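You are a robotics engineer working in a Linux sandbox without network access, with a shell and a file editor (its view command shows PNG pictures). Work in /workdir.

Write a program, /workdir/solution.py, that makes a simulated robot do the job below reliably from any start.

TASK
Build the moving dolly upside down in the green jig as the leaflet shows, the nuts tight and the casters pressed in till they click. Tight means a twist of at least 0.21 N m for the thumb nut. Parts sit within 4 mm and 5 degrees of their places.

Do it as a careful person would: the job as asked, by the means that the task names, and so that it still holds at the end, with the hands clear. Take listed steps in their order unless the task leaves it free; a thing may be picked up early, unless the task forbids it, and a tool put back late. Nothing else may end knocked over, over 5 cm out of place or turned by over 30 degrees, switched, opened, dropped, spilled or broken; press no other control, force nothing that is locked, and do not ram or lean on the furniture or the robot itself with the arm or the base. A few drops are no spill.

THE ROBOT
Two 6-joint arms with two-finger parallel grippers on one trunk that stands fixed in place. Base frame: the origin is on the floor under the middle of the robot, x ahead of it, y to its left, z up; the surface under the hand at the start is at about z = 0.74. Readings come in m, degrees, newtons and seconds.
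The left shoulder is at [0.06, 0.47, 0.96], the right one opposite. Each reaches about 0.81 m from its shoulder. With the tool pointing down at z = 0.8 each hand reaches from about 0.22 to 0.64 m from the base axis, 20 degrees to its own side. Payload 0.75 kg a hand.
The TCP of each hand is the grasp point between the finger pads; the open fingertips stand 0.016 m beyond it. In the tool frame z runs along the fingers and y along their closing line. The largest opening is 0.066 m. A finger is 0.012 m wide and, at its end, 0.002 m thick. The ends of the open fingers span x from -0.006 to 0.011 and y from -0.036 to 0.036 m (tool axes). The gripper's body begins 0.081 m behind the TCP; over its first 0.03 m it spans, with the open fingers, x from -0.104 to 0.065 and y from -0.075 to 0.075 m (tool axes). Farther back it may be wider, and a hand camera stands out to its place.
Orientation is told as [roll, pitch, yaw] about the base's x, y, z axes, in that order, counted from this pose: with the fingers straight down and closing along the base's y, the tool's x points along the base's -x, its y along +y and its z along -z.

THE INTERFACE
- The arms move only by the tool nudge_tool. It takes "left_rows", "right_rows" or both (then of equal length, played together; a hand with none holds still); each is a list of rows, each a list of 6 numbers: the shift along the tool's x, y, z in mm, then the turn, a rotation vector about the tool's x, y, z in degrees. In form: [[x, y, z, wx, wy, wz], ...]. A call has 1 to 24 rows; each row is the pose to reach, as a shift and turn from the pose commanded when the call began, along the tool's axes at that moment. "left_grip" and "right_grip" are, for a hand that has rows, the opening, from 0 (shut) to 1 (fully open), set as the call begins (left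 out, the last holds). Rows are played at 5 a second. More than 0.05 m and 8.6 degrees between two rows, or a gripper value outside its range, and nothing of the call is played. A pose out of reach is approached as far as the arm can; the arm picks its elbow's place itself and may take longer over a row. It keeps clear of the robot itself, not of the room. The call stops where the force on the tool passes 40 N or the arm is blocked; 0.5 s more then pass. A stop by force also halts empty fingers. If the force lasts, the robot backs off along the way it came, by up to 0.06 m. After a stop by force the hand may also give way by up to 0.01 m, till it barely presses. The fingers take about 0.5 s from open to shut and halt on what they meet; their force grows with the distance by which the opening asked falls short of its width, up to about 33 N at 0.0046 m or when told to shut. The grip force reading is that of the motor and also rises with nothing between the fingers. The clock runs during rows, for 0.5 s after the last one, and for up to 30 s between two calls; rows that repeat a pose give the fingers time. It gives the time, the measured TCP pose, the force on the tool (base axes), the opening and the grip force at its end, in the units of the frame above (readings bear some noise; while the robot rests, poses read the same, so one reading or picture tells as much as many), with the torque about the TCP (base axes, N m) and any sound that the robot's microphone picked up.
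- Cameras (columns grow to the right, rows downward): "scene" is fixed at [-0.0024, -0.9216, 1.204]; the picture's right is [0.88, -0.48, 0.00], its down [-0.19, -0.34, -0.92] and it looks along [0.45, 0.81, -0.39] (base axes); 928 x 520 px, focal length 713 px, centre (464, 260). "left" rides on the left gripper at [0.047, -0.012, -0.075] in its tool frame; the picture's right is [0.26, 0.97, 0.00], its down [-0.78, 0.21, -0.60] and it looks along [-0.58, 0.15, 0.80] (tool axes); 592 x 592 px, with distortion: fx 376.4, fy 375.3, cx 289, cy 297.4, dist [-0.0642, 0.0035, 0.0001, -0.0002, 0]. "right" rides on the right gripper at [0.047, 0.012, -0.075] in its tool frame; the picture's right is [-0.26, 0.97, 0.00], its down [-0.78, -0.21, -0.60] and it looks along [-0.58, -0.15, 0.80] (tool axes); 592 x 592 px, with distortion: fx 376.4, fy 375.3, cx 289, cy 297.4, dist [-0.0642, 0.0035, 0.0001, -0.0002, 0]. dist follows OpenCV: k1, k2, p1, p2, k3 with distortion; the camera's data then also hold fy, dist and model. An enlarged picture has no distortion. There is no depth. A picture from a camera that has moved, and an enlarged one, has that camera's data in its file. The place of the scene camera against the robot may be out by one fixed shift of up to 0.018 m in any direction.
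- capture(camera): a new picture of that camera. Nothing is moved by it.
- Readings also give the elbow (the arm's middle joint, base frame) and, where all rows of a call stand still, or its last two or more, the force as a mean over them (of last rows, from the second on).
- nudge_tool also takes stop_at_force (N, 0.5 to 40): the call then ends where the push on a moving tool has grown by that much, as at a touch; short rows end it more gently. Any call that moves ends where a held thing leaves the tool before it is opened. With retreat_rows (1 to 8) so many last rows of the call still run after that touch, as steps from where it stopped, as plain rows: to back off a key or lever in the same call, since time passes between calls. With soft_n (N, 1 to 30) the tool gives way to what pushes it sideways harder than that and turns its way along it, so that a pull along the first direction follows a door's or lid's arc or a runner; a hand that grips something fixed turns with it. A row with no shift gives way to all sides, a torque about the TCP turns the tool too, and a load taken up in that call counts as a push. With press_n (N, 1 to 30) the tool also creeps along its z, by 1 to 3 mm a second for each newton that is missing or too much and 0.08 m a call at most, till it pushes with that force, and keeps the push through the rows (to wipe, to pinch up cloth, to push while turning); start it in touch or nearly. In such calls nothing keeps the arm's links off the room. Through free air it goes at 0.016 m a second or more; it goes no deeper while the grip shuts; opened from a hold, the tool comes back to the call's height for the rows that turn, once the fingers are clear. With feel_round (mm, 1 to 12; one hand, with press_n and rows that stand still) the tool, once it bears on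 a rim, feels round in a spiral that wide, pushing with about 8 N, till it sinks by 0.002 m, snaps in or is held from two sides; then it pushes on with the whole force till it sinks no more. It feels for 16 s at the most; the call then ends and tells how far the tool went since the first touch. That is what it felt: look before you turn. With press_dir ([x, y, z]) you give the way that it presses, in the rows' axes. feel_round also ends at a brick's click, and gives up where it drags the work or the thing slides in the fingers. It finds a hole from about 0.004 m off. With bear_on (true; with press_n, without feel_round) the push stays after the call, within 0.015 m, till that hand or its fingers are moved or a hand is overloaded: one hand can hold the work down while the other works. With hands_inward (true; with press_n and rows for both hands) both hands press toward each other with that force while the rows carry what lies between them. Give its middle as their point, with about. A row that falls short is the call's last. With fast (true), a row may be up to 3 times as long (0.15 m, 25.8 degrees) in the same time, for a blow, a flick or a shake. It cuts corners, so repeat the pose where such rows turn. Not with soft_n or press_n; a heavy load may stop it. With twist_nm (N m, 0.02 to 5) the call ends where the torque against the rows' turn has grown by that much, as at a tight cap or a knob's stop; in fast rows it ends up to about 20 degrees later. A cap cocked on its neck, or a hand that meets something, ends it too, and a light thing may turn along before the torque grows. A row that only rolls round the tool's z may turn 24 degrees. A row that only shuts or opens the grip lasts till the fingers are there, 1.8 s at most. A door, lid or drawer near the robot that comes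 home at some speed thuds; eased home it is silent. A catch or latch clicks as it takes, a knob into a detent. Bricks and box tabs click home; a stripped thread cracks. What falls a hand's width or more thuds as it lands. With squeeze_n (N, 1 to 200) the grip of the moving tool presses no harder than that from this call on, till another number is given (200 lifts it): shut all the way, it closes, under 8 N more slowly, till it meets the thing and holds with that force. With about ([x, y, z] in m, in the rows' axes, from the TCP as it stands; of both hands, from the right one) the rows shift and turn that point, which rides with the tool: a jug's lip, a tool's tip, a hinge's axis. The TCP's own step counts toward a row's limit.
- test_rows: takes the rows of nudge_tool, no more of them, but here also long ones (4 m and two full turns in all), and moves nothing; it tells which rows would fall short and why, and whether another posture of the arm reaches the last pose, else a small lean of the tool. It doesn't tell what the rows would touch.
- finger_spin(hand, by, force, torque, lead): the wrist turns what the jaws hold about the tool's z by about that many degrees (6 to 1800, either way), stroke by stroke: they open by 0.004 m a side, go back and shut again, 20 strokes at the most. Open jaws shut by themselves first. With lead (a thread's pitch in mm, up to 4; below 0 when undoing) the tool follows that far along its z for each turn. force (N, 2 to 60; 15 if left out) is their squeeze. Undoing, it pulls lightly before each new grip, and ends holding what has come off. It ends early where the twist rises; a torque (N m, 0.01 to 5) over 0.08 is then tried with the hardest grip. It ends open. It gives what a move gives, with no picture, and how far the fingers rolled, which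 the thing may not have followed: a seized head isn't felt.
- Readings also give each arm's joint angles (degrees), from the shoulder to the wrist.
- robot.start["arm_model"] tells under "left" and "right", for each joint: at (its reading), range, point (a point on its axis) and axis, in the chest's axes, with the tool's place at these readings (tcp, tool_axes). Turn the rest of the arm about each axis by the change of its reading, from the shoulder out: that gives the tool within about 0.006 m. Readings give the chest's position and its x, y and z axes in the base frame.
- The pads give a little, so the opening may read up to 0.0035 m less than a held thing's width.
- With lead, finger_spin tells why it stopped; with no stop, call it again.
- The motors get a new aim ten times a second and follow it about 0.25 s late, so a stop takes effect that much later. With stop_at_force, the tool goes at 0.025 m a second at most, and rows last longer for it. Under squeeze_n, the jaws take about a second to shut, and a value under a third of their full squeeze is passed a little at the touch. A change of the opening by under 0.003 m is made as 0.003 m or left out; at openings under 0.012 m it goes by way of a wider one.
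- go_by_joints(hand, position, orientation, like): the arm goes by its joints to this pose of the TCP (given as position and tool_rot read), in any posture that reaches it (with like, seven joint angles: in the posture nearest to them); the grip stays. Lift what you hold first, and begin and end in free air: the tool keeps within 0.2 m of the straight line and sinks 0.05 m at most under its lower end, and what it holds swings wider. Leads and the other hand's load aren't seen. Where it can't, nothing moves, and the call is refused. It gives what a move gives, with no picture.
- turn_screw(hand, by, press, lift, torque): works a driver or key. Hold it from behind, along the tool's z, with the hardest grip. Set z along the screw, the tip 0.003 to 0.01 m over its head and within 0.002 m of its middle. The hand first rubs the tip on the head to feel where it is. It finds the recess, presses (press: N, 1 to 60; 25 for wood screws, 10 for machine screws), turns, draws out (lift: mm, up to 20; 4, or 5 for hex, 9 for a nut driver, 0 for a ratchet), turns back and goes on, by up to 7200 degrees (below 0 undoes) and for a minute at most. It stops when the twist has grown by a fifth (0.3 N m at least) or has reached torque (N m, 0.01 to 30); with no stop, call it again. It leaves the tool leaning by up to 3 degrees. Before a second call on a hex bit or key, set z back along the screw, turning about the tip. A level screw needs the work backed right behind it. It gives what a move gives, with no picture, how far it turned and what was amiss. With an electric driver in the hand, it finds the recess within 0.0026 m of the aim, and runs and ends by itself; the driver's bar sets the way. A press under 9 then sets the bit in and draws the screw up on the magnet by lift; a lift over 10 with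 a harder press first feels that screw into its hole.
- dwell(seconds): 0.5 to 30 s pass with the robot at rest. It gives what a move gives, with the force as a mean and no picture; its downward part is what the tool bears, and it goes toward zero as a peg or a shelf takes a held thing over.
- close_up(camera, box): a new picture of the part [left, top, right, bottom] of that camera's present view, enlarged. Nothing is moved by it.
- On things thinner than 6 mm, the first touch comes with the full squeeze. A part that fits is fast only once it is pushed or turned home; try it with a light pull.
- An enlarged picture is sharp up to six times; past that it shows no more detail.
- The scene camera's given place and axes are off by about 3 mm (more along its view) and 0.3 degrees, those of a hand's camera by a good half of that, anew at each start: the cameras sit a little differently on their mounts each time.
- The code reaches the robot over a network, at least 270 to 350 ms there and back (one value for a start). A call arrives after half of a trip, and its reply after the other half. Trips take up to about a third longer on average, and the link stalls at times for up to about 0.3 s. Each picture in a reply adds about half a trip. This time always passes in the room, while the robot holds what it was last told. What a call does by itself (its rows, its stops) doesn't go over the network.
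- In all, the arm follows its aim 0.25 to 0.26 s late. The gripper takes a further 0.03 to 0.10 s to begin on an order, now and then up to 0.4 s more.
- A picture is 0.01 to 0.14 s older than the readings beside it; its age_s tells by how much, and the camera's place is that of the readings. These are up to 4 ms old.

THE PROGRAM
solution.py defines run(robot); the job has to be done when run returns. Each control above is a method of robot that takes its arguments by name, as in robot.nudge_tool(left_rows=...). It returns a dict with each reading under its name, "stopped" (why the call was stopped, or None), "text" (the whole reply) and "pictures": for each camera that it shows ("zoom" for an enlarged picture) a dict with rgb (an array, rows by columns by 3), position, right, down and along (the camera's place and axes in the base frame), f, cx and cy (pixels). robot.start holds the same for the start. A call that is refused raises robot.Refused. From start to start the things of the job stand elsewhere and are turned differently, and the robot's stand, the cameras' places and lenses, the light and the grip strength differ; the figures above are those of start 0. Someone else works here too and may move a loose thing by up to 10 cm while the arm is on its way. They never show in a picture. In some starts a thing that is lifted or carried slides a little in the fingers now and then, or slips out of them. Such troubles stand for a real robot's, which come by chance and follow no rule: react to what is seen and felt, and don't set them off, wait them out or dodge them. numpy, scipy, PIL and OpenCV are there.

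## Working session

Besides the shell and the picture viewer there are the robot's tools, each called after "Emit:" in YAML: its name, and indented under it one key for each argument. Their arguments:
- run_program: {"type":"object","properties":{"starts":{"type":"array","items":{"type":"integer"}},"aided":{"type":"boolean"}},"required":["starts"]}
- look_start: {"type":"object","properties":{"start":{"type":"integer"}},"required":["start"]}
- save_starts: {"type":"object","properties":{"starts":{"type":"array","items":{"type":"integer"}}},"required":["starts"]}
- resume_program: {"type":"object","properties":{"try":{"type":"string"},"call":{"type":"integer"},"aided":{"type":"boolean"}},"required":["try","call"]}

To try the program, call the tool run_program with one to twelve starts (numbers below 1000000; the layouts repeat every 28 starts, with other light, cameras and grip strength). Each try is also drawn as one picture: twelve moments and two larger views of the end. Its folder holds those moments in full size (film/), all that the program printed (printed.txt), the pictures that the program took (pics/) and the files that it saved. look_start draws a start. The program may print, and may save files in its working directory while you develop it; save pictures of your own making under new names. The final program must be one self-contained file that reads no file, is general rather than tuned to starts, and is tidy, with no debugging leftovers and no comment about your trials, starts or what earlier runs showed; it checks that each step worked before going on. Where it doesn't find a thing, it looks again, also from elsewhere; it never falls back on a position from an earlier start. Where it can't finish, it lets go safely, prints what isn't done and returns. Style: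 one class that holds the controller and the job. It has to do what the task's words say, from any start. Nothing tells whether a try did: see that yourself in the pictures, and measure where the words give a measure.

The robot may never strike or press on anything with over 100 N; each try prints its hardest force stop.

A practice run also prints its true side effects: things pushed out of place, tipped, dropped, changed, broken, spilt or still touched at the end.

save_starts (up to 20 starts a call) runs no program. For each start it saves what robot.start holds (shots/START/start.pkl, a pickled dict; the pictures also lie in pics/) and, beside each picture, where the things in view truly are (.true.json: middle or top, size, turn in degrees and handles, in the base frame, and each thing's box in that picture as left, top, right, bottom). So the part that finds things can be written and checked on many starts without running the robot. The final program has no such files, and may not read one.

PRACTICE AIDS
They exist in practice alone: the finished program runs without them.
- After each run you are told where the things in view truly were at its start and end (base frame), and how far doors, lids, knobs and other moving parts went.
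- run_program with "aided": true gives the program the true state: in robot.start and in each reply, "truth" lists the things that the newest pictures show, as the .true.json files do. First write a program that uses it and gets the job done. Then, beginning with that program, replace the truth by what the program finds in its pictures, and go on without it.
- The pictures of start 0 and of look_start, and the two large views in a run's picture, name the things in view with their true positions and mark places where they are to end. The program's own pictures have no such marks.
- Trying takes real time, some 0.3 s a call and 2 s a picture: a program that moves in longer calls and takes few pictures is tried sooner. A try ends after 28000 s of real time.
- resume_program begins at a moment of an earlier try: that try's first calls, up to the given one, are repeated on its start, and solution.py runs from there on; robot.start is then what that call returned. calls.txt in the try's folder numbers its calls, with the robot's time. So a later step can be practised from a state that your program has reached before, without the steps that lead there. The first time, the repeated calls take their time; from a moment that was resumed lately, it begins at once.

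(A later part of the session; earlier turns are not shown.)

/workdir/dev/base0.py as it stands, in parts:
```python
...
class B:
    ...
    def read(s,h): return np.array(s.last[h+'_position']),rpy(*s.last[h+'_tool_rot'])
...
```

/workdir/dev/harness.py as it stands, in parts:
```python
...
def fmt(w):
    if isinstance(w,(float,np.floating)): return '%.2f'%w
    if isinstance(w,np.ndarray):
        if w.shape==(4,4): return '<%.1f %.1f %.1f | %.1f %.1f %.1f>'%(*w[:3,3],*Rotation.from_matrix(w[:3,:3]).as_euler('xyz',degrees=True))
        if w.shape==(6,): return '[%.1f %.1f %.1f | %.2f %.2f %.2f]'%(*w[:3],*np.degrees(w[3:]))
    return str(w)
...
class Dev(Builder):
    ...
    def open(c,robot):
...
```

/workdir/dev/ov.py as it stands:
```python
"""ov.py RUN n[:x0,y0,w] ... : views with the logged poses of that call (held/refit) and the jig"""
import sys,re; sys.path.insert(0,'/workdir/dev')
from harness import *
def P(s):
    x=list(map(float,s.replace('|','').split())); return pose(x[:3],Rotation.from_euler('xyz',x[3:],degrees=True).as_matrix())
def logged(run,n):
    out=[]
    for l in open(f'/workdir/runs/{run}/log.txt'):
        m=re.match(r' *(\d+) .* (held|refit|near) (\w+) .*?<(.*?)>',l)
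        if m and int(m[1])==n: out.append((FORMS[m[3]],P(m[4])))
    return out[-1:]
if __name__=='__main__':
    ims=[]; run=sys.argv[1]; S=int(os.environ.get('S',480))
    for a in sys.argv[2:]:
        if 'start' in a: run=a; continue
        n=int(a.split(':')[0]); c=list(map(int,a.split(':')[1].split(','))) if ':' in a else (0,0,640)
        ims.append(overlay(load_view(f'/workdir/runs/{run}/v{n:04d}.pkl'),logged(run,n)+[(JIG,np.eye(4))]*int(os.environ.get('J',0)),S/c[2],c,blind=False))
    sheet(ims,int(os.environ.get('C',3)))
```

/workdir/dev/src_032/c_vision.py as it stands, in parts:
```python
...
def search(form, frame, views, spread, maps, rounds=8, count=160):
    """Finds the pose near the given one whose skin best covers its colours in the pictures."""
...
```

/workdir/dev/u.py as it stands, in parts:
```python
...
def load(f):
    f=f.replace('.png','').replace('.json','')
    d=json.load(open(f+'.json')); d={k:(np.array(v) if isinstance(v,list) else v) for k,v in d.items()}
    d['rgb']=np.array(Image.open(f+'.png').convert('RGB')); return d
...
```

```bash
cd /workdir; W=150 dev/lg 032_start7 | grep -v -E 'follow|jig|adjust|held|over|offset' | head -70
```

```text
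21 48s fingers 0.70 <-1.0 1.1 -1.6 | 0.0 -0.0 -0.0>
55 120s fingers 0.67 <0.5 -0.4 -4.9 | -0.0 0.0 0.0>
65 136s leaflet <207.6 -46.6 0.2 | 0.4 0.6 4.6> 0.63
65 136s board <-12.4 221.9 -0.1 | 0.3 -0.0 3.2> 0.76
65 136s board <105.6 330.2 -0.6 | 0.4 -0.0 2.5> 0.62
65 136s rack <4.9 -321.9 -0.1 | -0.3 -0.0 0.1> 0.74
65 136s rail <-69.6 -226.1 -0.6 | -0.2 0.0 6.6> 0.64
65 136s rail <54.7 418.8 -0.4 | -0.6 -0.1 177.0> 0.57
65 136s slat <151.1 44.8 0.0 | -0.5 0.2 91.8> 0.70
65 136s holder <5.2 -417.2 0.3 | -0.4 -0.0 0.1> 0.44
65 136s caster <93.8 -183.5 15.1 | 92.1 -0.4 69.4> 0.61
65 136s caster <200.7 -416.9 14.3 | 91.3 1.4 111.3> 0.60
65 136s caster <-97.5 -360.4 12.5 | -61.4 17.1 -142.8> 0.57
65 136s caster <-142.5 -448.3 19.3 | 94.9 6.8 157.9> 0.51
65 136s nut <116.3 -378.4 6.9 | 0.4 -0.1 -15.5> 0.63
65 136s nut <114.5 -253.5 6.2 | 0.2 -0.5 3.8> 0.63
65 136s nut <10.3 -384.2 6.9 | 0.3 0.5 5.2> 0.63
65 136s nut <125.9 -453.6 7.0 | -0.1 -0.5 11.5> 0.62
65 136s washer <-24.8 -417.2 16.9 | -1.7 1.2 -0.0> 0.78
65 136s washer <95.4 -417.2 16.7 | -1.3 0.6 -0.0> 0.77
65 136s washer <35.3 -417.1 16.9 | -1.0 0.8 -0.0> 0.76
65 136s MARK survey call 65
65 136s plans 0.00 0.00
65 136s fetch rail right <3.0 0.0 23.0 | 180.0 0.0 180.0> 56.00 <0.0 -100.0 12.0 | 0.0 0.0 0.0>
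68 158s refit rail 0.74 337 <-69.1 -225.3 -0.3 | -0.8 -0.3 6.7> [0.5 0.7 0.3 | -0.61 -0.35 0.06]
72 166s closed 55.50 32.70 [0.0 -1.1 0.6 | 0.04 -0.06 -0.15]
74 168s bring 0.03 <0.0 -100.0 12.0 | 0.0 0.0 0.0>
85 184s refit rail 0.63 340 <-0.3 -100.3 12.0 | -0.1 -0.1 -0.0> [0.1 -0.4 -0.3 | -0.06 0.20 0.01]
85 184s laid rail [-0.2 0.4 0.2 | -0.06 -0.12 0.11]
85 184s DONE rail
85 184s plans inf inf
85 184s TROUBLE no arm can take the slat where it has to go
94 207s near slat 0.72 <152.0 44.2 -0.6 | -1.0 -0.3 92.1>
94 207s plans inf inf
94 207s TROUBLE no arm can take the slat where it has to go
101 227s near slat 0.73 <152.4 44.3 -0.6 | -1.2 -0.6 92.2>
101 227s plans inf inf
101 227s TROUBLE no arm can take the slat where it has to go
109 248s near slat 0.74 <152.1 44.3 -0.8 | -1.1 -0.4 92.1>
109 248s plans inf inf
109 248s TROUBLE no arm can take the slat where it has to go
117 269s near slat 0.74 <151.8 44.4 -0.5 | -0.9 -0.2 92.0>
117 269s plans inf inf
117 269s TROUBLE no arm can take the slat where it has to go
124 288s near slat 0.73 <152.2 44.3 -0.7 | -0.9 -0.3 92.1>
124 288s plans inf inf
124 288s TROUBLE no arm can take the slat where it has to go
132 310s near slat 0.74 <152.1 44.1 -0.6 | -1.1 -0.2 92.0>
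132 310s plans inf inf
132 310s TROUBLE no arm can take the slat where it has to go
```

```bash
cd /workdir; W=190 dev/lg 032_start11 | grep -v -E 'follow|jig|adjust' | grep -n -i -E 'caster' | head -30;  cat > /tmp/a.py <<'E'
import sys; sys.path.insert(0,'/workdir/dev')
from harness import *
import glob
for f in sorted(glob.glob('/workdir/ck/13*.pkl')):
    st=pickle.load(open(f,'rb')); s=[t for t in st['things'] if t.kind=='slat']
    print(f,fmt(s[0].frame),[fmt(t.frame) for t in st['things'] if t.kind=='leaflet'])
E
python3 /tmp/a.py
```

```text
11:64 136s caster <-174.6 -130.8 15.7 | 82.0 10.0 111.3> 0.70
12:64 136s caster <-142.0 -440.9 16.2 | 93.1 0.3 161.4> 0.69
13:64 136s caster <74.2 -391.6 24.0 | 1.9 58.1 -99.5> 0.51
14:64 136s caster <-174.4 -258.7 16.1 | -92.6 2.4 -177.1> 0.40
197:346 685s clear caster True False False
199:346 685s fetch caster right <4.2 0.0 33.3 | 180.0 10.0 180.0> 27.00 <-107.8 -320.2 27.1 | 0.0 0.0 0.0>
200:349 696s refit caster 0.45 324 <74.8 -391.0 23.7 | 1.3 56.6 -99.5> [0.6 0.6 -0.3 | -1.39 0.56 0.52]
202:355 707s held caster 26.20 0.43 455 <73.0 -390.6 50.8 | -0.5 57.0 -101.4> [0.8 0.0 0.9 | 0.57 0.25 -0.07]
204:357 713s held caster 26.20 0.44 451 <116.5 -322.0 58.0 | -0.1 -0.0 -0.0> [0.2 -0.1 -0.1 | -0.21 -0.19 0.40]
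206:361 719s held caster 26.20 0.44 452 <120.4 -319.8 34.0 | 0.3 -1.4 0.4> [1.0 -0.1 -0.4 | -0.18 -0.93 0.36]
208:365 725s held caster 26.20 0.43 444 <120.2 -320.0 33.7 | 0.1 -2.0 -0.2> [1.1 0.0 -0.5 | 0.02 -1.43 -0.07]
210:369 732s held caster 26.20 0.46 418 <123.0 -320.1 31.8 | 0.2 -6.3 0.1> [4.6 0.0 -1.6 | 0.09 -6.01 0.06]
212:373 740s refit caster 0.08 288 <117.5 -323.2 20.4 | -1.6 1.3 3.3> [-0.0 -3.2 1.1 | -1.61 1.24 3.33]
213:373 740s near caster 0.08 <117.5 -323.2 20.4 | -1.6 1.3 3.3>
/workdir/ck/131.4_0.36_-0.50.pkl <179.8 18.1 -0.4 | -0.4 -0.1 90.7> ['<242.9 47.6 0.0 | -0.1 0.4 -3.2>']
/workdir/ck/132.1_0.35_-0.50.pkl <165.8 50.1 -0.5 | -0.4 0.0 87.9> ['<246.4 -33.5 0.1 | 0.1 0.4 -2.7>']
/workdir/ck/133.8_0.36_-0.50.pkl <180.6 -48.5 -0.7 | -0.3 -0.1 87.2> ['<249.1 -9.0 0.2 | 0.3 0.3 -0.5>']
/workdir/ck/135.0_0.36_-0.50.pkl <184.9 -18.6 -0.6 | -0.6 0.0 93.1> ['<242.1 -31.6 0.5 | 0.0 0.1 1.9>']
/workdir/ck/136.3_0.36_-0.50.pkl <151.1 44.8 0.0 | -0.5 0.2 91.8> ['<207.6 -46.6 0.2 | 0.4 0.6 4.6>']
/workdir/ck/136.9_0.36_-0.51.pkl <168.0 -81.8 -1.1 | -0.4 0.1 88.7> ['<231.7 -62.7 0.1 | -0.3 0.9 0.1>']
/workdir/ck/137.0_0.36_-0.50.pkl <180.1 20.6 -0.2 | -0.5 0.0 93.8> ['<246.8 -0.6 0.1 | 0.2 0.2 2.6>']
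/workdir/ck/137.4_0.36_-0.50.pkl <181.5 24.5 -0.4 | -0.2 -0.1 89.8> ['<227.5 32.7 0.3 | 0.1 0.3 -0.7>']
/workdir/ck/1371.6_0.25_-0.17.pkl <1.1 0.8 12.0 | 0.0 0.0 180.0> ['<234.5 9.3 0.5 | 0.7 0.2 -4.1>']
/workdir/ck/1377.0_0.25_-0.18.pkl <1.1 0.5 12.0 | 0.0 0.0 180.0> ['<242.1 -31.6 0.5 | 0.0 0.1 1.9>']
/workdir/ck/138.2_0.36_-0.51.pkl <176.8 -0.0 -0.2 | -0.3 -0.0 90.0> ['<234.5 9.3 0.5 | 0.7 0.2 -4.1>']
/workdir/ck/1389.6_0.25_-0.18.pkl <2.0 0.3 12.0 | 0.0 0.0 -180.0> ['<227.5 32.7 0.3 | 0.1 0.3 -0.7>']
```

```bash
cd /workdir; cat > dev/taps2.py <<'E'
import sys,re,glob,collections,numpy as np
rows=[]
for d in sorted(glob.glob(f'/workdir/runs/{sys.argv[1]}_start*')):
    L=open(d+'/log.txt').read().split('\n'); kind=None; cur=None
    vec=lambda l:[float(x) for x in re.findall(r'\[(.*?)\]',l)[-1].replace('|','').split()]
    for i,l in enumerate(L):
        w=l.split()
        if len(w)<4: continue
        if w[3]=='fetch': kind=w[4]+' '+w[5][0]; width=re.search(r'> ([\d.]+) <',l)[1]; kind+=' w'+width[:2] if w[4]=='caster' else ''
        if w[3]=='bring': g=re.search(r'<(.*?)\|',l)[1].split(); cur=[]; rows.append((kind,d.split('start')[1],w[0],g,cur))
        if w[3]=='over' and cur is not None and 'follow' in L[i-2] and 'follow' in L[i-3]:
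            cur.append((vec(L[i-3]),vec(L[i-2]),vec(l),vec(L[i-1])))
pat=sys.argv[2]; n=int(sys.argv[3]) if len(sys.argv)>3 else 1
for k,s,c,g,cur in sorted(rows):
    if re.search(pat,k) and cur:
        for j,(a,b,o,h) in enumerate(cur[:n]):
            print('%-13s s%-2s %4s (%4.0f %4.0f %3.0f) n=%2d'%(k,s,c,*map(float,g),len(cur)) if j==0 else ' '*42,'at11 %4.1f %4.1f %4.1f at5 %4.1f %4.1f %4.1f  land %4.1f %4.1f %4.1f | %4.1f %4.1f %4.1f  slip %4.1f %4.1f %4.1f'%(*a[:3],*b[:3],*o,*h[:3]))
E
python3 dev/taps2.py 032 'rail|slat|board'
```

```text
board l       s0   243 ( -78    0  33) n= 1 at11 -1.3  0.5 -3.2 at5  0.5  0.4 -0.2  land -0.7  0.6 28.2 | -0.2  0.3  0.1  slip -0.1  0.3 -0.1
board l       s10  217 ( -78    0  33) n= 1 at11 -0.8  0.6 -4.2 at5 -0.9  0.3 -1.5  land  0.8  1.1 29.3 | -0.9  0.0 -0.1  slip -0.1  0.1 -0.1
board l       s11  333 ( -78    0  33) n= 1 at11 -0.7  1.6 -4.3 at5  0.3  0.6  0.2  land -0.6  1.2 26.2 |  0.3  0.7  0.1  slip -0.1  0.1 -0.1
board l       s2   269 ( -78    0  33) n= 2 at11  1.3  0.8 -3.1 at5 -0.4  0.7 -2.1  land  1.0 -0.5 32.2 | -0.6 -0.5 -0.1  slip -0.0 -0.1  0.1
board l       s3   243 ( -78    0  33) n= 1 at11 -0.1  1.4 -2.5 at5  0.5  0.2 -1.7  land -0.1  0.8 27.4 | -0.0 -0.0  0.2  slip -0.0  0.1 -0.1
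board l       s5   243 ( -78    0  33) n= 1 at11 -2.4  0.6 -3.5 at5  0.3  0.3 -0.0  land  0.2 -0.3 28.3 | -0.1  0.1 -0.1  slip -0.0  0.1 -0.0
board l       s6   424 ( -78    0  33) n= 2 at11 -2.2  1.4 -4.2 at5  0.8  0.2  0.2  land  1.1 -1.0 32.7 | -0.7  0.6 -0.0  slip -0.2  0.2 -0.2
board l       s8   259 ( -78    0  33) n= 2 at11 -1.0  1.2 -3.3 at5 -1.4 -0.3 -1.2  land  0.0 -1.4 30.3 | -2.5 -0.2 -0.0  slip  0.0 -0.5  0.1
board r       s0   219 (  78    0  33) n= 1 at11  0.1 -2.2 -3.2 at5 -0.8 -1.4 -1.4  land -1.2 -0.4 26.0 | -0.3  0.1  0.1  slip  0.0  0.2  0.0
board r       s10  196 (  78    0  33) n= 1 at11 -0.4 -0.8 -3.2 at5 -1.3  0.7 -1.9  land  0.5 -0.5 27.1 | -0.2  0.7  0.1  slip -0.1  0.0 -0.2
board r       s11  247 (  78    0  33) n= 1 at11  0.6 -1.5 -2.7 at5 -0.1 -0.0  1.1  land  0.6 -0.6 29.4 |  0.1 -0.9 -0.1  slip  0.2  0.4  0.2
board r       s11  296 (  78    0  33) n= 5 at11  0.2 -1.9 -2.6 at5  0.0  0.4  1.2  land  0.4  0.9 32.9 | -0.2 -0.0 -0.0  slip  0.0  0.1 -0.0
board r       s2   245 (  78    0  33) n= 2 at11 -0.4 -2.7 -2.4 at5  0.3 -0.4 -0.3  land  0.7  1.1 32.9 | -0.0 -0.5  0.0  slip  0.1  0.2  0.1
board r       s3   194 (  78    0  33) n= 8 at11  0.7 -3.0 -3.2 at5 -0.1  0.9  0.3  land  1.3  0.2 29.2 |  2.4 -0.8 -0.2  slip  0.2  0.7  0.2
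board r       s5   206 (  78    0  33) n= 5 at11  0.4 -1.9 -2.9 at5 -0.4 -0.8 -1.2  land  1.1  1.3 31.0 |  1.7 -0.5 -0.3  slip  0.0  0.6  0.0
board r       s6   395 (  78    0  33) n= 3 at11 -0.5 -2.7 -2.1 at5  0.7 -0.3 -1.1  land  0.3  0.9 31.0 |  1.5 -0.6  0.2  slip  0.1  0.6  0.1
board r       s8   231 (  78    0  33) n= 3 at11 -0.9 -2.4 -3.3 at5 -0.0 -0.7 -1.4  land  1.3  0.5 31.4 |  1.2 -0.4  0.3  slip -0.0  0.3 -0.0
rail l        s0   159 (   0  100  12) n= 7 at11 -2.9  0.4 -3.3 at5  1.5 -0.2 -0.1  land  2.1 -0.7  6.5 | -0.2 -0.6 -0.1  slip  0.7  0.1  0.2
rail l        s1   179 (   0  100  12) n= 2 at11  0.0  2.8 -2.8 at5  1.3  0.1  0.6  land -1.5 -0.3  4.6 |  1.3  1.9  0.0  slip -1.5  0.3 -0.8
rail l        s10  142 (   0  100  12) n= 5 at11 -0.9  0.2 -2.0 at5 -0.1  1.2 -1.2  land  1.2 -0.2  4.0 |  0.2 -2.2 -0.2  slip  0.8  0.1  0.1
rail l        s11  119 (   0  100  12) n=16 at11 -1.6  1.3 -3.7 at5  0.0  1.4 -1.3  land  2.5 -2.9  8.3 |  0.0 -0.3 -0.2  slip  0.2  0.3  0.3
rail l        s11  210 (   0  100  12) n= 1 at11 -0.2  1.8 -2.6 at5 -0.1  0.2 -1.5  land -1.3  0.8  1.3 |  0.6 -0.2 -0.1  slip  0.1  0.2  0.3
rail l        s2   148 (   0  100  12) n=13 at11 -0.1  1.6 -1.3 at5 -0.4  1.0 -1.6  land  1.6 -0.4  4.2 |  0.0 -1.6 -0.0  slip  0.6  0.1  0.1
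rail l        s3   141 (   0  100  12) n= 5 at11 -2.7  0.7 -3.3 at5 -0.2 -1.1 -0.3  land  2.5 -1.1  5.2 | -0.2 -1.5 -0.1  slip  0.6  0.1  0.1
rail l        s5   152 (   0  100  12) n= 5 at11 -0.2  1.8 -2.5 at5  0.3  0.3  0.4  land  1.5 -0.6  5.5 |  0.1 -1.0 -0.0  slip  0.7  0.2  0.3
rail l        s6   345 (   0  100  12) n= 4 at11 -2.3  0.5 -4.0 at5  0.4  0.5 -0.2  land  2.1 -0.9  6.3 |  0.1 -1.0  0.1  slip  0.4  0.0  0.1
rail l        s8   177 (   0  100  12) n= 5 at11 -1.8 -0.2 -2.4 at5 -0.6  0.3 -0.5  land  1.2 -0.6  3.6 | -0.3 -2.0 -0.0  slip  0.6 -0.0 -0.2
rail r        s0    92 (   0 -100  12) n= 4 at11  0.2 -0.9 -1.8 at5 -1.2 -1.1 -1.2  land -0.5  0.7  4.4 |  0.1  2.0 -0.1  slip -0.3  0.1  0.2
rail r        s1    73 (   0 -100  12) n= 1 at11 -1.3 -1.7 -2.9 at5 -0.7 -0.5 -0.1  land -0.3 -0.4  2.3 |  0.2  0.0 -0.1  slip -0.1  0.1  0.1
rail r        s10   74 (   0 -100  12) n= 1 at11 -2.1 -1.0 -2.4 at5  1.5  0.1 -1.9  land -0.3 -0.2  2.5 | -0.3  0.1 -0.1  slip  0.2 -0.0  0.0
rail r        s11   73 (   0 -100  12) n= 1 at11 -1.6 -1.8 -2.5 at5  0.9 -0.2  0.3  land  0.2 -0.9  2.2 | -0.3 -0.1 -0.2  slip  0.1  0.0  0.1
rail r        s2    73 (   0 -100  12) n= 1 at11 -0.8 -2.6 -2.2 at5 -0.3 -1.0 -0.3  land -0.2 -0.3  2.8 |  0.2  1.0 -0.1  slip -0.2  0.1  0.1
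rail r        s3    73 (   0 -100  12) n= 4 at11 -0.4 -1.8 -1.5 at5 -0.4 -0.0 -0.5  land  1.2  1.3  5.3 |  0.3  2.4 -0.3  slip -0.5  0.1  0.2
rail r        s5    73 (   0 -100  12) n= 4 at11 -0.9 -2.2 -2.9 at5 -0.5  0.0  0.2  land -0.3 -0.1  4.7 |  0.2  2.2 -0.0  slip -0.4  0.0  0.1
rail r        s6    97 (   0 -100  12) n= 2 at11 -0.7 -2.6 -2.5 at5 -0.2  0.5 -0.2  land -0.3 -0.5  5.4 | -0.2  1.6 -0.2  slip -1.1 -0.1 -0.3
rail r        s7    74 (   0 -100  12) n= 1 at11 -1.2 -2.0 -2.3 at5  0.5 -0.8 -0.3  land -0.5  0.0  2.1 | -0.0  0.1  0.1  slip  0.2  0.0  0.1
rail r        s8   101 (   0 -100  12) n= 2 at11 -1.9 -2.2 -2.7 at5  0.8 -1.7 -0.6  land -1.3 -0.4  4.8 |  0.3  1.9 -0.1  slip -0.5  0.2  0.2
slat r        s0   139 (   0    0  12) n= 1 at11 -3.3 -0.1 -2.9 at5  0.6 -0.2  0.3  land -0.0 -0.2  2.4 | -0.1  0.1  0.2  slip -0.0 -0.0 -0.0
slat r        s1    92 (   0    0  12) n= 2 at11  0.0 -2.8 -2.4 at5 -0.1 -0.3 -0.9  land  2.3  1.0  5.5 |  2.7 -1.7 -0.1  slip  1.7  0.6  1.4
slat r        s10  110 (   0    0  12) n= 4 at11 -1.7 -2.2 -2.6 at5 -0.2  2.0 -1.6  land  1.3  2.4  7.5 |  0.5  0.1  0.2  slip -0.1 -0.0  0.0
slat r        s11   92 (   0    0  12) n= 2 at11 -1.4  0.3 -2.6 at5 -0.7  0.3  0.2  land  1.3  0.0  4.4 | -0.1 -1.5  0.1  slip  0.4 -0.1  0.2
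slat r        s2   108 (   0    0  12) n= 6 at11 -1.6  0.1 -0.9 at5 -0.2 -0.3  0.5  land -1.0 -0.5  7.3 | -3.7  0.8  0.2  slip -1.9 -1.4 -1.1
slat r        s3   120 (   0    0  12) n= 1 at11  0.3  0.1 -2.8 at5 -1.9  0.8  0.3  land -0.3 -0.2  3.7 |  0.3  0.2 -0.0  slip -0.1  0.0  0.0
slat r        s5   120 (   0    0  12) n= 4 at11 -2.1 -0.7 -2.0 at5 -0.5  0.5  0.4  land  0.4  1.7  3.9 |  0.3  2.2  0.1  slip -0.4 -0.1 -0.0
slat r        s6   137 (   0    0  12) n=16 at11 -1.0  0.7 -1.6 at5 -1.0 -0.1  0.1  land  1.5  1.0  5.1 |  0.3 -1.3  0.2  slip  0.2 -0.0  0.0
slat r        s6   227 (   0    0  12) n=16 at11 -2.8  0.4 -1.3 at5 -0.3  0.8 -0.2  land  2.7  1.2  5.7 |  0.5 -1.1  0.1  slip  0.1  0.0 -0.0
slat r        s6   317 (   0    0  12) n= 3 at11 -1.6 -0.1 -1.9 at5 -0.4  0.4  0.1  land  0.4  0.5  5.0 |  0.4  1.6  0.1  slip -0.3  0.0  0.1
slat r        s8   157 (   0    0  12) n= 1 at11 -1.0 -1.7 -1.9 at5  0.3 -0.9  0.3  land -0.1  0.5  1.9 |  0.0 -0.1  0.1  slip -0.4  0.0  0.0
```

```bash
cd /workdir; python3 dev/taps2.py 032 'washer|nut|caster'
```

```text
caster l w27  s0   635 (  78  143  51) n= 1 at11  2.0  3.8 -2.7 at5 -0.1  1.1  0.2  land -0.7  1.5 10.6 |  0.2 -0.2  0.1  slip  0.0  0.1  0.1
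caster l w27  s2   663 (  77  142  51) n= 5 at11  0.9 -0.1 -0.0 at5 -1.3  0.4 -2.0  land  0.3  0.1 15.7 | -0.0  0.1 -0.5  slip -0.1  0.1 -0.0
caster l w27  s3   639 (  78  144  51) n= 1 at11  0.3 -0.7 -1.4 at5  0.6  0.8 -1.0  land -1.3 -1.5  9.5 | -0.1  0.0  0.2  slip  0.1  0.1  0.2
caster l w27  s5   654 (  78  144  51) n= 5 at11  3.1  1.3 -4.8 at5  1.0 -0.1  1.3  land  1.2 -0.9 17.2 | -0.1 -0.3  0.1  slip -0.1  0.3  0.3
caster l w27  s5   732 ( -78  141  51) n= 2 at11  1.7 -0.6 -2.4 at5  0.5 -0.2 -0.5  land  0.0 -0.5 16.2 | -0.4 -0.1 -0.2  slip  0.0 -0.4 -0.2
caster l w27  s8   710 (  80  144  51) n=10 at11 -1.1  2.5 -1.4 at5 -0.4  0.5  0.8  land  1.3 -1.4 17.3 | -0.4 -0.5 -0.2  slip -0.0 -0.1 -0.0
caster l w35  s5   713 ( -78  141  59) n= 1 at11  3.1  1.7 -3.4 at5  1.4  0.5 -0.7  land -0.5 -0.1  1.8 |  0.0 -0.5  0.5  slip  0.4 -0.1 -0.1
caster l w35  s8   692 ( -79  141  59) n= 1 at11 -1.4  0.5 -0.7 at5 -2.2 -0.4 -0.9  land -0.2  0.5  2.9 | -0.0  0.2  0.4  slip -0.1  0.1  0.1
caster r w27  s0   702 ( -79  142  51) n= 1 at11 -0.2 -0.5 -2.8 at5  0.1 -0.3  0.1  land -0.4 -0.4 10.1 |  0.0  0.3  0.1  slip -0.1  0.0 -0.1
caster r w27  s0   726 (  78 -141  51) n=16 at11  0.4 -1.5 -2.3 at5  0.3 -0.2  0.1  land  0.1 -0.0 16.5 | -0.2 -0.5 -0.2  slip -0.0  0.1  0.2
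caster r w27  s0    73 ( 117 -320  27) n= 1 at11 -1.1  0.3 -3.4 at5 -0.6 -0.1 -0.5  land -0.8  0.3  2.6 |  0.2 -0.3  0.2  slip  0.2  0.0 -0.1
caster r w27  s0   851 ( -79 -142  51) n=16 at11 -1.9 -0.7 -2.6 at5 -0.9 -0.5 -1.2  land  0.7  0.2 15.3 |  0.0  0.0  0.2  slip  0.0 -0.0  0.0
caster r w27  s11  355 ( 117 -320  27) n= 3 at11 -2.0  1.5 -1.3 at5 -0.2  0.7 -1.1  land  2.9  0.2  6.7 |  0.3 -1.4  0.4  slip  1.0 -0.1 -0.4
caster r w27  s2   722 ( -78  142  51) n= 1 at11 -1.3  0.0 -2.3 at5 -0.7 -0.2 -0.7  land -0.5 -1.1  9.2 | -0.2  0.1  0.1  slip -0.1 -0.0  0.0
caster r w27  s2   798 (  79 -142  51) n= 1 at11  0.2 -1.4 -2.6 at5 -0.1  0.5  0.2  land  0.1 -0.7 11.6 | -0.2  0.3 -0.0  slip -0.1 -0.1  0.7
caster r w27  s2   860 ( -78 -142  51) n= 3 at11 -0.9  0.2 -2.1 at5 -0.2  0.7  0.2  land -0.1  0.2 15.7 |  0.0  0.0  0.2  slip -0.1 -0.0  0.1
caster r w27  s3   689 ( -79  142  51) n= 5 at11 -1.6 -0.5 -3.1 at5  0.9  0.9  0.3  land  0.4  2.0 18.0 |  0.5 -0.0  0.1  slip -0.1 -0.2 -0.0
caster r w27  s3   764 (  78 -140  51) n=16 at11  0.4 -1.6 -0.2 at5  0.1  0.4 -0.5  land -0.1  0.1 16.5 |  0.4 -0.4 -0.2  slip  0.1 -0.1 -1.1
caster r w27  s5   796 (  78 -140  51) n=16 at11  0.3 -0.1 -1.6 at5 -0.3 -1.0 -0.3  land  1.3 -0.6 16.7 |  0.1  0.1 -0.3  slip -0.1  0.0  0.1
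caster r w27  s5   911 ( -78 -143  51) n= 1 at11 -0.8  0.6 -1.2 at5 -0.4 -0.2 -0.7  land  0.4 -0.9 11.3 | -0.4 -0.1 -0.0  slip  0.0 -0.1  0.0
caster r w27  s6    79 ( -32 -321  27) n= 1 at11 -1.6  1.8 -2.3 at5  0.3 -0.3 -0.2  land  1.0  0.5  3.0 |  1.1 -0.8  0.4  slip  0.6  0.7 -0.3
caster r w27  s8  1036 (  78 -140  51) n=16 at11 -1.1  0.0 -1.0 at5 -0.6  0.1 -0.6  land -0.0  0.5 17.0 |  0.2 -0.3  0.7  slip -0.0 -0.0 -0.0
caster r w27  s8  1104 (  78 -140  59) n=16 at11 -1.3  0.6 -0.9 at5 -0.2 -0.5 -0.4  land  0.9  1.2  8.7 |  0.7 -0.2  0.2  slip -0.1  0.1  0.1
caster r w27  s8  1189 (  78 -140  51) n=16 at11 -1.6  0.3 -1.8 at5  0.4  0.0  0.5  land  0.4 -0.2 16.8 |  0.2 -0.1 -0.1  slip -0.0  0.0  0.1
caster r w27  s8  1257 (  78 -140  59) n=16 at11 -0.8 -0.1 -0.5 at5 -0.5  0.0 -1.1  land  1.3  0.0  8.5 |  0.1 -0.2  0.0  slip -0.1 -0.0  0.0
caster r w27  s8  1325 (  78 -140  59) n= 1 at11  1.4  0.6  1.0 at5 -0.9 -1.2 -2.3  land -0.4 -0.1  8.3 |  0.3  0.1 -0.2  slip  0.0  0.0  0.1
caster r w27  s8    73 ( 117 -320  27) n= 1 at11 -0.4 -1.9 -1.4 at5 -0.7  0.3 -0.9  land -1.4  0.0  0.0 | -2.2  0.6 -0.1  slip -0.2 -1.0 -1.8
caster r w27  s8   772 ( -79  141  51) n= 1 at11 -1.9 -0.2 -3.1 at5 -0.2  0.2 -0.2  land -0.1 -0.6 11.2 |  0.3 -0.3 -0.2  slip -0.1  0.1 -0.0
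caster r w27  s8   815 (  78 -140  51) n=16 at11 -1.2 -0.1 -1.6 at5 -0.3 -0.7 -1.0  land -0.0  0.7 16.9 |  0.4 -0.1  0.3  slip -0.1  0.1  0.0
caster r w27  s8   883 (  78 -140  59) n=16 at11 -1.5 -0.1 -1.1 at5 -0.7  0.2 -0.6  land  1.0 -0.2  8.2 |  0.2 -0.2  0.2  slip -0.1 -0.0 -0.0
caster r w27  s8   951 (  78 -140  59) n=16 at11 -1.5  0.9 -1.5 at5 -0.3 -0.7 -0.6  land  1.3  0.7  8.3 |  0.5 -0.5 -0.0  slip  0.1 -0.0 -0.0
caster r w35  s0   614 ( -79  142  59) n= 1 at11 -2.2 -1.4 -3.7 at5 -0.5 -1.1 -0.1  land  0.1 -0.1  2.3 | -0.1  0.1  0.2  slip -0.3  0.2 -0.1
caster r w35  s0   674 ( -79 -142  59) n= 3 at11 -0.7 -0.2 -0.9 at5 -0.0 -0.7 -0.8  land  1.2 -0.4  6.5 | -0.7  0.5  0.7  slip -0.1 -0.2  0.3
caster r w35  s0   811 ( -79 -142  59) n= 6 at11  0.6  0.3 -0.5 at5 -0.9 -0.5 -0.0  land  1.3 -0.7  7.5 | -0.2  4.9  1.0  slip -0.5 -0.2  0.5
caster r w35  s2   642 ( -78  142  59) n= 1 at11 -1.6  0.8 -2.7 at5 -0.1 -0.8 -1.0  land  0.2 -0.5  2.3 | -0.4 -0.1  0.0  slip  0.1 -0.1  0.0
caster r w35  s2   703 ( -78 -142  59) n= 1 at11  1.3  1.3  0.1 at5 -1.9 -0.4 -1.3  land  0.5 -0.2  3.0 | -0.1  0.3  0.3  slip  0.0 -0.1  0.0
caster r w35  s2   778 ( -78 -142  59) n= 1 at11 -0.9  0.7 -1.3 at5  0.8  0.2  0.8  land  0.7 -0.2  3.3 | -0.1  0.2 -0.2  slip -0.1  0.1  0.0
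caster r w35  s2   839 ( -78 -142  59) n= 1 at11 -0.3 -0.3 -1.2 at5 -0.8  0.9  0.1  land  1.1  0.2  3.5 | -0.2 -0.1 -0.8  slip -0.0  0.1  0.2
caster r w35  s3   617 ( -79  142  59) n= 1 at11 -2.6 -0.6 -2.6 at5 -1.1 -1.0 -1.6  land  0.9 -0.6  2.6 |  0.2  0.2 -0.2  slip  0.0  0.0  0.1
caster r w35  s3   664 ( -79 -142  59) n= 1 at11 -0.0 -0.0 -0.3 at5  0.4  1.0  0.3  land  1.2  0.2  3.4 |  0.3 -0.2 -0.3  slip  0.1  0.0  0.0
caster r w35  s3   745 ( -79 -142  59) n= 1 at11 -0.1  1.5 -1.5 at5 -0.5 -0.5  1.1  land -0.2  0.3  5.0 | -0.3  0.2  0.3  slip -0.1 -0.1 -0.3
caster r w35  s3   863 ( -79 -142  59) n= 2 at11  1.3  0.1 -0.2 at5 -0.1  0.8  0.9  land  1.1 -0.1  8.0 |  0.1  6.4  1.4  slip -1.0 -0.1  0.5
caster r w35  s5   632 ( -78  141  59) n= 1 at11 -2.5 -0.3 -1.9 at5 -0.3 -0.5 -2.6  land -0.4 -0.4  2.9 |  0.0  0.8 -0.0  slip -0.2  0.1 -0.1
caster r w35  s5   777 ( -78 -143  59) n= 1 at11 -0.5  0.4 -1.0 at5 -0.3  0.0 -0.4  land  0.1  0.8  3.3 | -0.2  0.1  0.0  slip -0.0 -0.1 -0.0
caster r w35  s5   892 ( -78 -143  59) n= 1 at11  0.1 -0.2 -0.2 at5 -0.4  1.2  0.1  land  1.0  0.8  3.7 |  0.3  0.0  0.1  slip  0.2 -0.1  0.0
caster r w35  s8   797 ( -76 -143  59) n= 1 at11 -1.2 -0.4 -1.0 at5 -0.6  0.2 -0.4  land  0.5  0.7  3.9 |  0.0 -0.1  0.1  slip -0.0 -0.1 -0.1
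nut r         s0   344 (  78  100  69) n= 1 at11 -0.7 -0.8 -2.0 at5  0.4 -0.9  0.7  land -0.2 -0.2  1.0 | -0.1 -0.4  0.2  slip  0.0 -0.0  0.3
nut r         s0   437 ( -78   99  69) n= 1 at11 -1.4 -0.2  1.6 at5  0.1  0.7 -0.2  land  0.1  0.5  2.2 |  8.9  5.2  0.1  slip  0.2 -0.3 -1.8
nut r         s0   487 (  79 -100  69) n= 1 at11  0.3 -2.0 -0.6 at5 -0.4  0.1 -0.4  land -0.7  0.0 -0.1 | -0.2 -0.3  0.0  slip -0.0  0.0  0.0
nut r         s0   540 ( -77  -99  69) n= 2 at11  0.6 -0.6 -0.6 at5 -0.1 -0.3 -1.1  land  1.7  0.8  5.5 |  0.4  0.1 -0.0  slip -0.0  0.0 -0.1
nut r         s2   373 (  78   99  69) n= 3 at11 -2.0  0.5 -1.0 at5  0.0  0.7 -0.2  land  1.4  1.1  4.9 |  0.3 -0.3 -0.1  slip  0.2  0.1 -0.1
nut r         s2   471 ( -78   98  69) n= 2 at11  0.1  1.9  3.5 at5 -0.8 -0.9 -0.5  land  1.3  2.3  2.9 |  0.5 -0.3 -0.5  slip -0.1 -0.0  0.1
nut r         s2   523 (  79 -100  69) n= 2 at11  0.1 -1.9 -1.0 at5  1.0 -0.9 -0.4  land  0.9  1.6  5.7 |  0.1 -0.4  0.1  slip  0.0 -0.0 -0.0
nut r         s2   579 ( -77  -99  69) n= 1 at11 -1.1  1.2 -0.8 at5 -0.8 -1.3 -0.8  land -0.2 -0.1  0.3 | -0.0  0.1 -0.5  slip  0.0 -0.1  0.1
nut r         s3   369 (  77   98  69) n= 1 at11 -0.5  0.3 -0.9 at5 -0.1  0.3  0.1  land  0.2  0.6  1.7 |  0.6  0.1 -0.5  slip  0.1  0.1 -0.0
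nut r         s3   454 ( -79   99  69) n= 1 at11  1.0  1.2 -0.1 at5  0.3  2.4  0.3  land  1.0  1.3  1.6 |  0.0 -0.1 -0.2  slip -0.1 -0.0  0.1
nut r         s3   505 (  79  -99  69) n= 1 at11  0.5 -0.3  1.2 at5 -0.9  0.0 -1.3  land  0.2  0.0  0.1 | -0.1 -0.1  0.2  slip  0.0 -0.0 -0.1
nut r         s3   553 ( -77 -100  69) n= 1 at11  0.7 -1.5 -1.9 at5  0.0  0.1 -0.2  land -0.8  0.4  0.3 |  0.2 -0.3 -0.6  slip -0.1  0.1 -0.2
nut r         s5   348 (  78   99  69) n= 1 at11 -0.3 -0.3 -1.0 at5  1.5 -1.8 -0.2  land -0.4  1.3  0.5 | -1.0 -1.1 -0.0  slip  0.0 -0.1  0.1
nut r         s5   439 ( -78   99  69) n= 3 at11 -1.6  1.4  0.0 at5 -1.3 -1.0 -1.9  land -0.5  1.0  6.9 |  0.5 -0.1  0.4  slip -0.0 -0.0  0.0
nut r         s5   495 (  78  -99  69) n= 1 at11  0.8  2.6  2.4 at5 -1.3 -1.5 -2.6  land -0.1  0.4  0.9 | -0.6 -1.5  0.6  slip  0.1 -0.0  0.1
nut r         s5   549 ( -78  -99  69) n= 1 at11 -0.9  0.7 -0.5 at5 -0.2 -0.2 -0.2  land  0.4 -0.5  1.1 |  0.0  0.1  0.4  slip -0.0  0.0  0.1
nut r         s8   361 (  78   99  69) n= 2 at11 -1.9 -0.4 -2.2 at5  0.2  0.1 -0.2  land  0.4  1.4  4.2 |  0.3 -0.5 -0.6  slip  0.2  0.0 -0.0
nut r         s8   453 ( -78   99  69) n= 2 at11 -2.9  1.3 -0.4 at5 -1.5  0.7 -0.6  land  1.7  1.2  6.7 |  0.6 -0.2  0.4  slip -0.0 -0.0  0.0
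nut r         s8   573 (  79  -99  69) n= 1 at11 -2.2  0.3 -1.6 at5 -0.2 -0.7 -0.2  land  0.5 -0.3  0.8 |  0.2 -0.0  0.0  slip -0.0  0.1  0.1
nut r         s8   623 ( -77  -99  69) n= 1 at11 -0.9  0.6 -0.9 at5  0.0  0.4 -1.3  land -0.5 -0.4  0.5 |  0.4  0.0  0.1  slip -0.0  0.1  0.2
washer r      s0   263 (  78  100  58) n= 2 at11 -0.3  0.1 -1.3 at5 -0.3  0.3 -0.1  land  0.0  0.3  8.9 | -4.8  3.6 -0.0  slip  0.1  0.0  0.0
washer r      s0   287 ( -78   99  58) n= 1 at11 -1.6  0.2  0.0 at5  1.3 -0.9 -0.6  land  0.1  0.7  4.8 |  0.5 -0.2 -1.2  slip  0.1  0.2 -0.3
washer r      s0   306 (  79 -100  58) n= 1 at11  0.5 -1.6 -0.5 at5 -0.8 -0.2  0.2  land -0.3 -0.3  3.5 | -0.2 -0.2  0.2  slip  0.3 -0.1 -0.4
washer r      s0   325 ( -77  -99  58) n= 1 at11 -0.2 -0.3 -0.8 at5 -1.5 -0.7 -0.2  land  0.3 -0.4  2.7 | -1.3  7.0 -0.0  slip  0.5  0.1 -0.7
washer r      s10  239 (  77   99  58) n= 3 at11 -1.9 -0.1 -2.5 at5  0.1  0.9  0.5  land  1.4  2.5 10.4 |  0.6 -0.7 -0.1  slip  0.1  0.1 -0.1
washer r      s10  267 ( -79   99  58) n= 1 at11  0.3  2.9 -1.3 at5 -0.6 -0.9 -1.3  land  0.1 -0.6  6.0 |  0.3 -0.0 -0.3  slip  0.0 -0.2 -0.3
washer r      s11  381 (  78   99  58) n= 5 at11  1.0 -0.1 -0.8 at5 -0.8  2.4  0.5  land  0.6  1.9 10.3 |  0.4 -0.5  0.2  slip -0.1 -0.0  0.0
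washer r      s11  417 ( -78   99  58) n= 1 at11  0.7  1.7  1.5 at5 -1.3  0.8  0.1  land -0.9 -0.3  4.1 |  0.7  0.0  1.1  slip  0.0 -0.1  0.0
washer r      s11  436 (  78 -100  58) n= 1 at11  1.4 -0.5  0.5 at5  0.2 -0.0  1.3  land -0.6 -0.1  3.7 |  0.6  0.2 -0.1  slip  0.1  0.3 -0.5
washer r      s11  455 ( -78 -100  58) n= 1 at11 -1.2  1.1  0.2 at5 -0.4  0.7  0.7  land  0.8  0.2  4.6 |  0.1 -0.2  0.5  slip  0.0 -0.0 -0.1
washer r      s2   293 (  78   99  58) n= 2 at11 -1.6  0.3 -1.5 at5  0.4 -0.1  0.4  land -0.6  1.4  9.9 |  0.2  0.2  0.2  slip  0.1  0.1 -0.1
washer r      s2   316 ( -78   98  58) n= 1 at11 -1.2 -0.0  0.7 at5  0.0  0.4 -0.2  land  0.0  0.7  5.4 | -0.6  0.1  0.0  slip  0.0 -0.4 -0.7
washer r      s2   335 (  79 -100  58) n= 1 at11  1.3 -1.3 -0.0 at5 -0.2  0.2  0.0  land -0.1  0.8  4.8 |  1.3 -0.7  0.2  slip  0.2  0.5 -1.1
washer r      s2   354 ( -77  -99  58) n= 1 at11 -0.7  1.6 -0.8 at5  0.0 -0.6 -0.4  land -0.7 -0.7  4.1 | -0.7  0.3  0.2  slip -0.0  0.1  0.1
washer r      s3   265 (  77   98  58) n= 2 at11  0.2  0.9 -1.5 at5 -0.4  0.3  0.3  land  0.8  0.7  7.6 |  0.3 -0.6  0.3  slip -0.1 -0.1  0.1
washer r      s3   288 ( -79   99  58) n= 1 at11  0.4  0.8  0.2 at5 -0.1 -0.4 -0.8  land -0.9 -0.8  4.3 | -1.3 -0.8 -0.2  slip  0.1 -0.4 -0.9
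washer r      s3   307 (  79  -99  58) n= 3 at11  0.5 -0.9  1.7 at5 -0.5 -0.7 -2.3  land  1.7  1.8 10.0 | -0.3 -0.4 -0.5  slip  0.1 -0.0 -0.1
washer r      s3   334 ( -77 -100  58) n= 5 at11 -0.4 -0.5  0.7 at5 -0.6  0.2 -1.4  land  1.5  1.4  9.6 | -1.5  1.2 -0.6  slip  0.1  0.0 -0.2
washer r      s5   265 (  78   99  58) n= 1 at11 -0.5  0.0 -1.0 at5 -0.4  0.9  0.4  land -1.1  0.4  4.7 |  0.1 -0.2  0.7  slip -0.0 -0.0  0.0
washer r      s5   284 ( -78   99  58) n= 1 at11  1.5 -1.2  0.6 at5 -0.0  0.7 -1.4  land -0.4  0.5  4.7 |  0.8  1.0 -0.1  slip -0.4  0.2 -0.9
washer r      s5   306 (  78  -99  58) n= 2 at11  0.8 -1.6 -0.5 at5 -0.6  0.5 -0.8  land  0.2  0.2  9.2 |  0.1  0.1 -1.0  slip -0.0 -0.1  0.1
washer r      s5   329 ( -78  -99  58) n= 1 at11 -0.4  0.4 -0.1 at5 -1.3 -0.2 -0.9  land -0.2  0.2  4.2 | -0.4  0.3  0.6  slip -0.0  0.0  0.1
washer r      s6   450 (  78   99  58) n= 5 at11 -0.1 -0.1 -0.4 at5 -0.9  1.0  1.0  land  1.0  2.6 10.1 | -0.2  0.1  0.3  slip  0.2 -0.0 -0.0
washer r      s8   283 (  78   99  58) n= 1 at11 -1.4 -0.4 -2.0 at5 -0.2 -0.4  0.1  land -0.1  0.5  6.8 |  0.1 -0.3  0.7  slip -0.1 -0.1  0.1
washer r      s8   303 ( -78   99  58) n= 1 at11 -2.2 -0.1 -0.7 at5  0.5 -1.1 -1.1  land  0.2  0.8  3.8 |  0.4  1.1  0.4  slip -0.3  0.0 -0.7
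washer r      s8   323 (  79  -99  58) n= 1 at11  0.1 -1.4  0.0 at5  0.8 -0.4 -0.8  land -0.6  0.5  3.4 |  1.2  0.4 -0.9  slip -0.3  0.4 -0.6
washer r      s8   342 ( -77  -99  58) n= 1 at11 -0.9 -0.2 -0.1 at5 -0.5 -0.4 -0.7  land  0.1 -0.1  4.4 |  0.1  4.4  0.1  slip  0.1 -0.0 -0.1
```

```bash
cd /workdir; W=170 dev/lg 032_start6 | grep -v -E 'jig|adjust' | awk '$1>=450 && $1<=495' | grep -v follow; ls runs/032_start6/v04[7-9]*; S=400 C=4 python3 dev/ov.py 032_start6 468:170,170,260 472:170,170,260 476:170,170,260 $(ls runs/032_start6/v048*.pkl | head -1 | sed -E 's/.*v0*([0-9]+).pkl/\1/')
```

```text
450 891s held washer 24.60 0.81 183 <36.2 -417.3 47.1 | 0.6 -0.2 -0.3> [-0.2 0.9 -0.3 | 0.24 -0.12 -0.28]
450 891s bring 3.06 <77.9 99.2 58.0 | 0.0 0.0 0.0>
452 897s held washer 24.60 0.80 185 <77.0 98.7 90.9 | 0.1 0.5 0.1> [-0.0 -0.0 -0.1 | 0.19 0.15 -0.06]
452 897s offset 0.65 276 [-0.5 0.3 0.6 | -0.00 -0.06 0.15]
456 903s held washer 24.60 0.75 185 <78.4 102.2 68.6 | -0.2 0.0 0.5> [0.2 -0.0 -0.0 | -0.83 0.61 0.00]
456 903s over [1.0 2.6 10.1 | -0.18 0.10 0.34]
460 909s held washer 24.60 0.72 183 <77.7 101.0 68.6 | -0.2 0.5 0.4> [0.0 -0.0 0.0 | -0.79 0.74 0.02]
460 909s over [0.4 1.5 10.0 | -0.25 0.54 0.26]
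464 916s held washer 24.60 0.75 183 <77.2 100.6 68.4 | -0.4 -0.1 0.6> [0.0 -0.0 -0.0 | -0.57 0.47 0.11]
464 916s over [-0.1 1.0 9.9 | -0.37 -0.07 0.43]
468 922s held washer 24.60 0.77 179 <80.3 102.1 68.4 | -0.8 0.5 0.6> [0.0 0.0 0.0 | -1.13 1.14 0.07]
468 922s over [2.9 2.5 9.9 | -0.77 0.55 0.42]
472 929s held washer 23.20 0.36 173 <78.3 97.7 65.6 | -3.2 1.8 0.4> [0.9 -1.7 0.3 | -3.57 1.91 0.10]
472 929s over [1.0 -1.9 7.0 | -3.21 1.86 0.33]
476 935s held washer 23.20 0.33 174 <79.0 98.3 66.3 | -1.4 2.8 0.6> [0.3 -0.7 0.8 | -1.54 2.97 0.47]
476 935s TROUBLE the washer has slipped
485 957s near washer 0.00 None
485 957s locate washer 0.12 <93.0 185.1 -0.1 | -9.5 -2.0 0.2>
485 957s locate washer 0.36 <78.7 142.6 51.4 | -3.7 -6.0 0.2>
493 980s near washer 0.00 None
493 980s locate washer 0.36 <78.7 142.6 51.4 | -3.7 -6.0 0.2>
493 980s locate washer 0.38 <239.1 183.5 8.1 | -57.1 -31.0 15.9>
runs/032_start6/v0472.pkl
runs/032_start6/v0476.pkl
runs/032_start6/v0480.pkl
runs/032_start6/v0483.pkl
runs/032_start6/v0485.pkl
runs/032_start6/v0488.pkl
runs/032_start6/v0491.pkl
runs/032_start6/v0493.pkl
runs/032_start6/v0495.pkl
runs/032_start6/v0497.pkl
runs/032_start6/v0499.pkl
```

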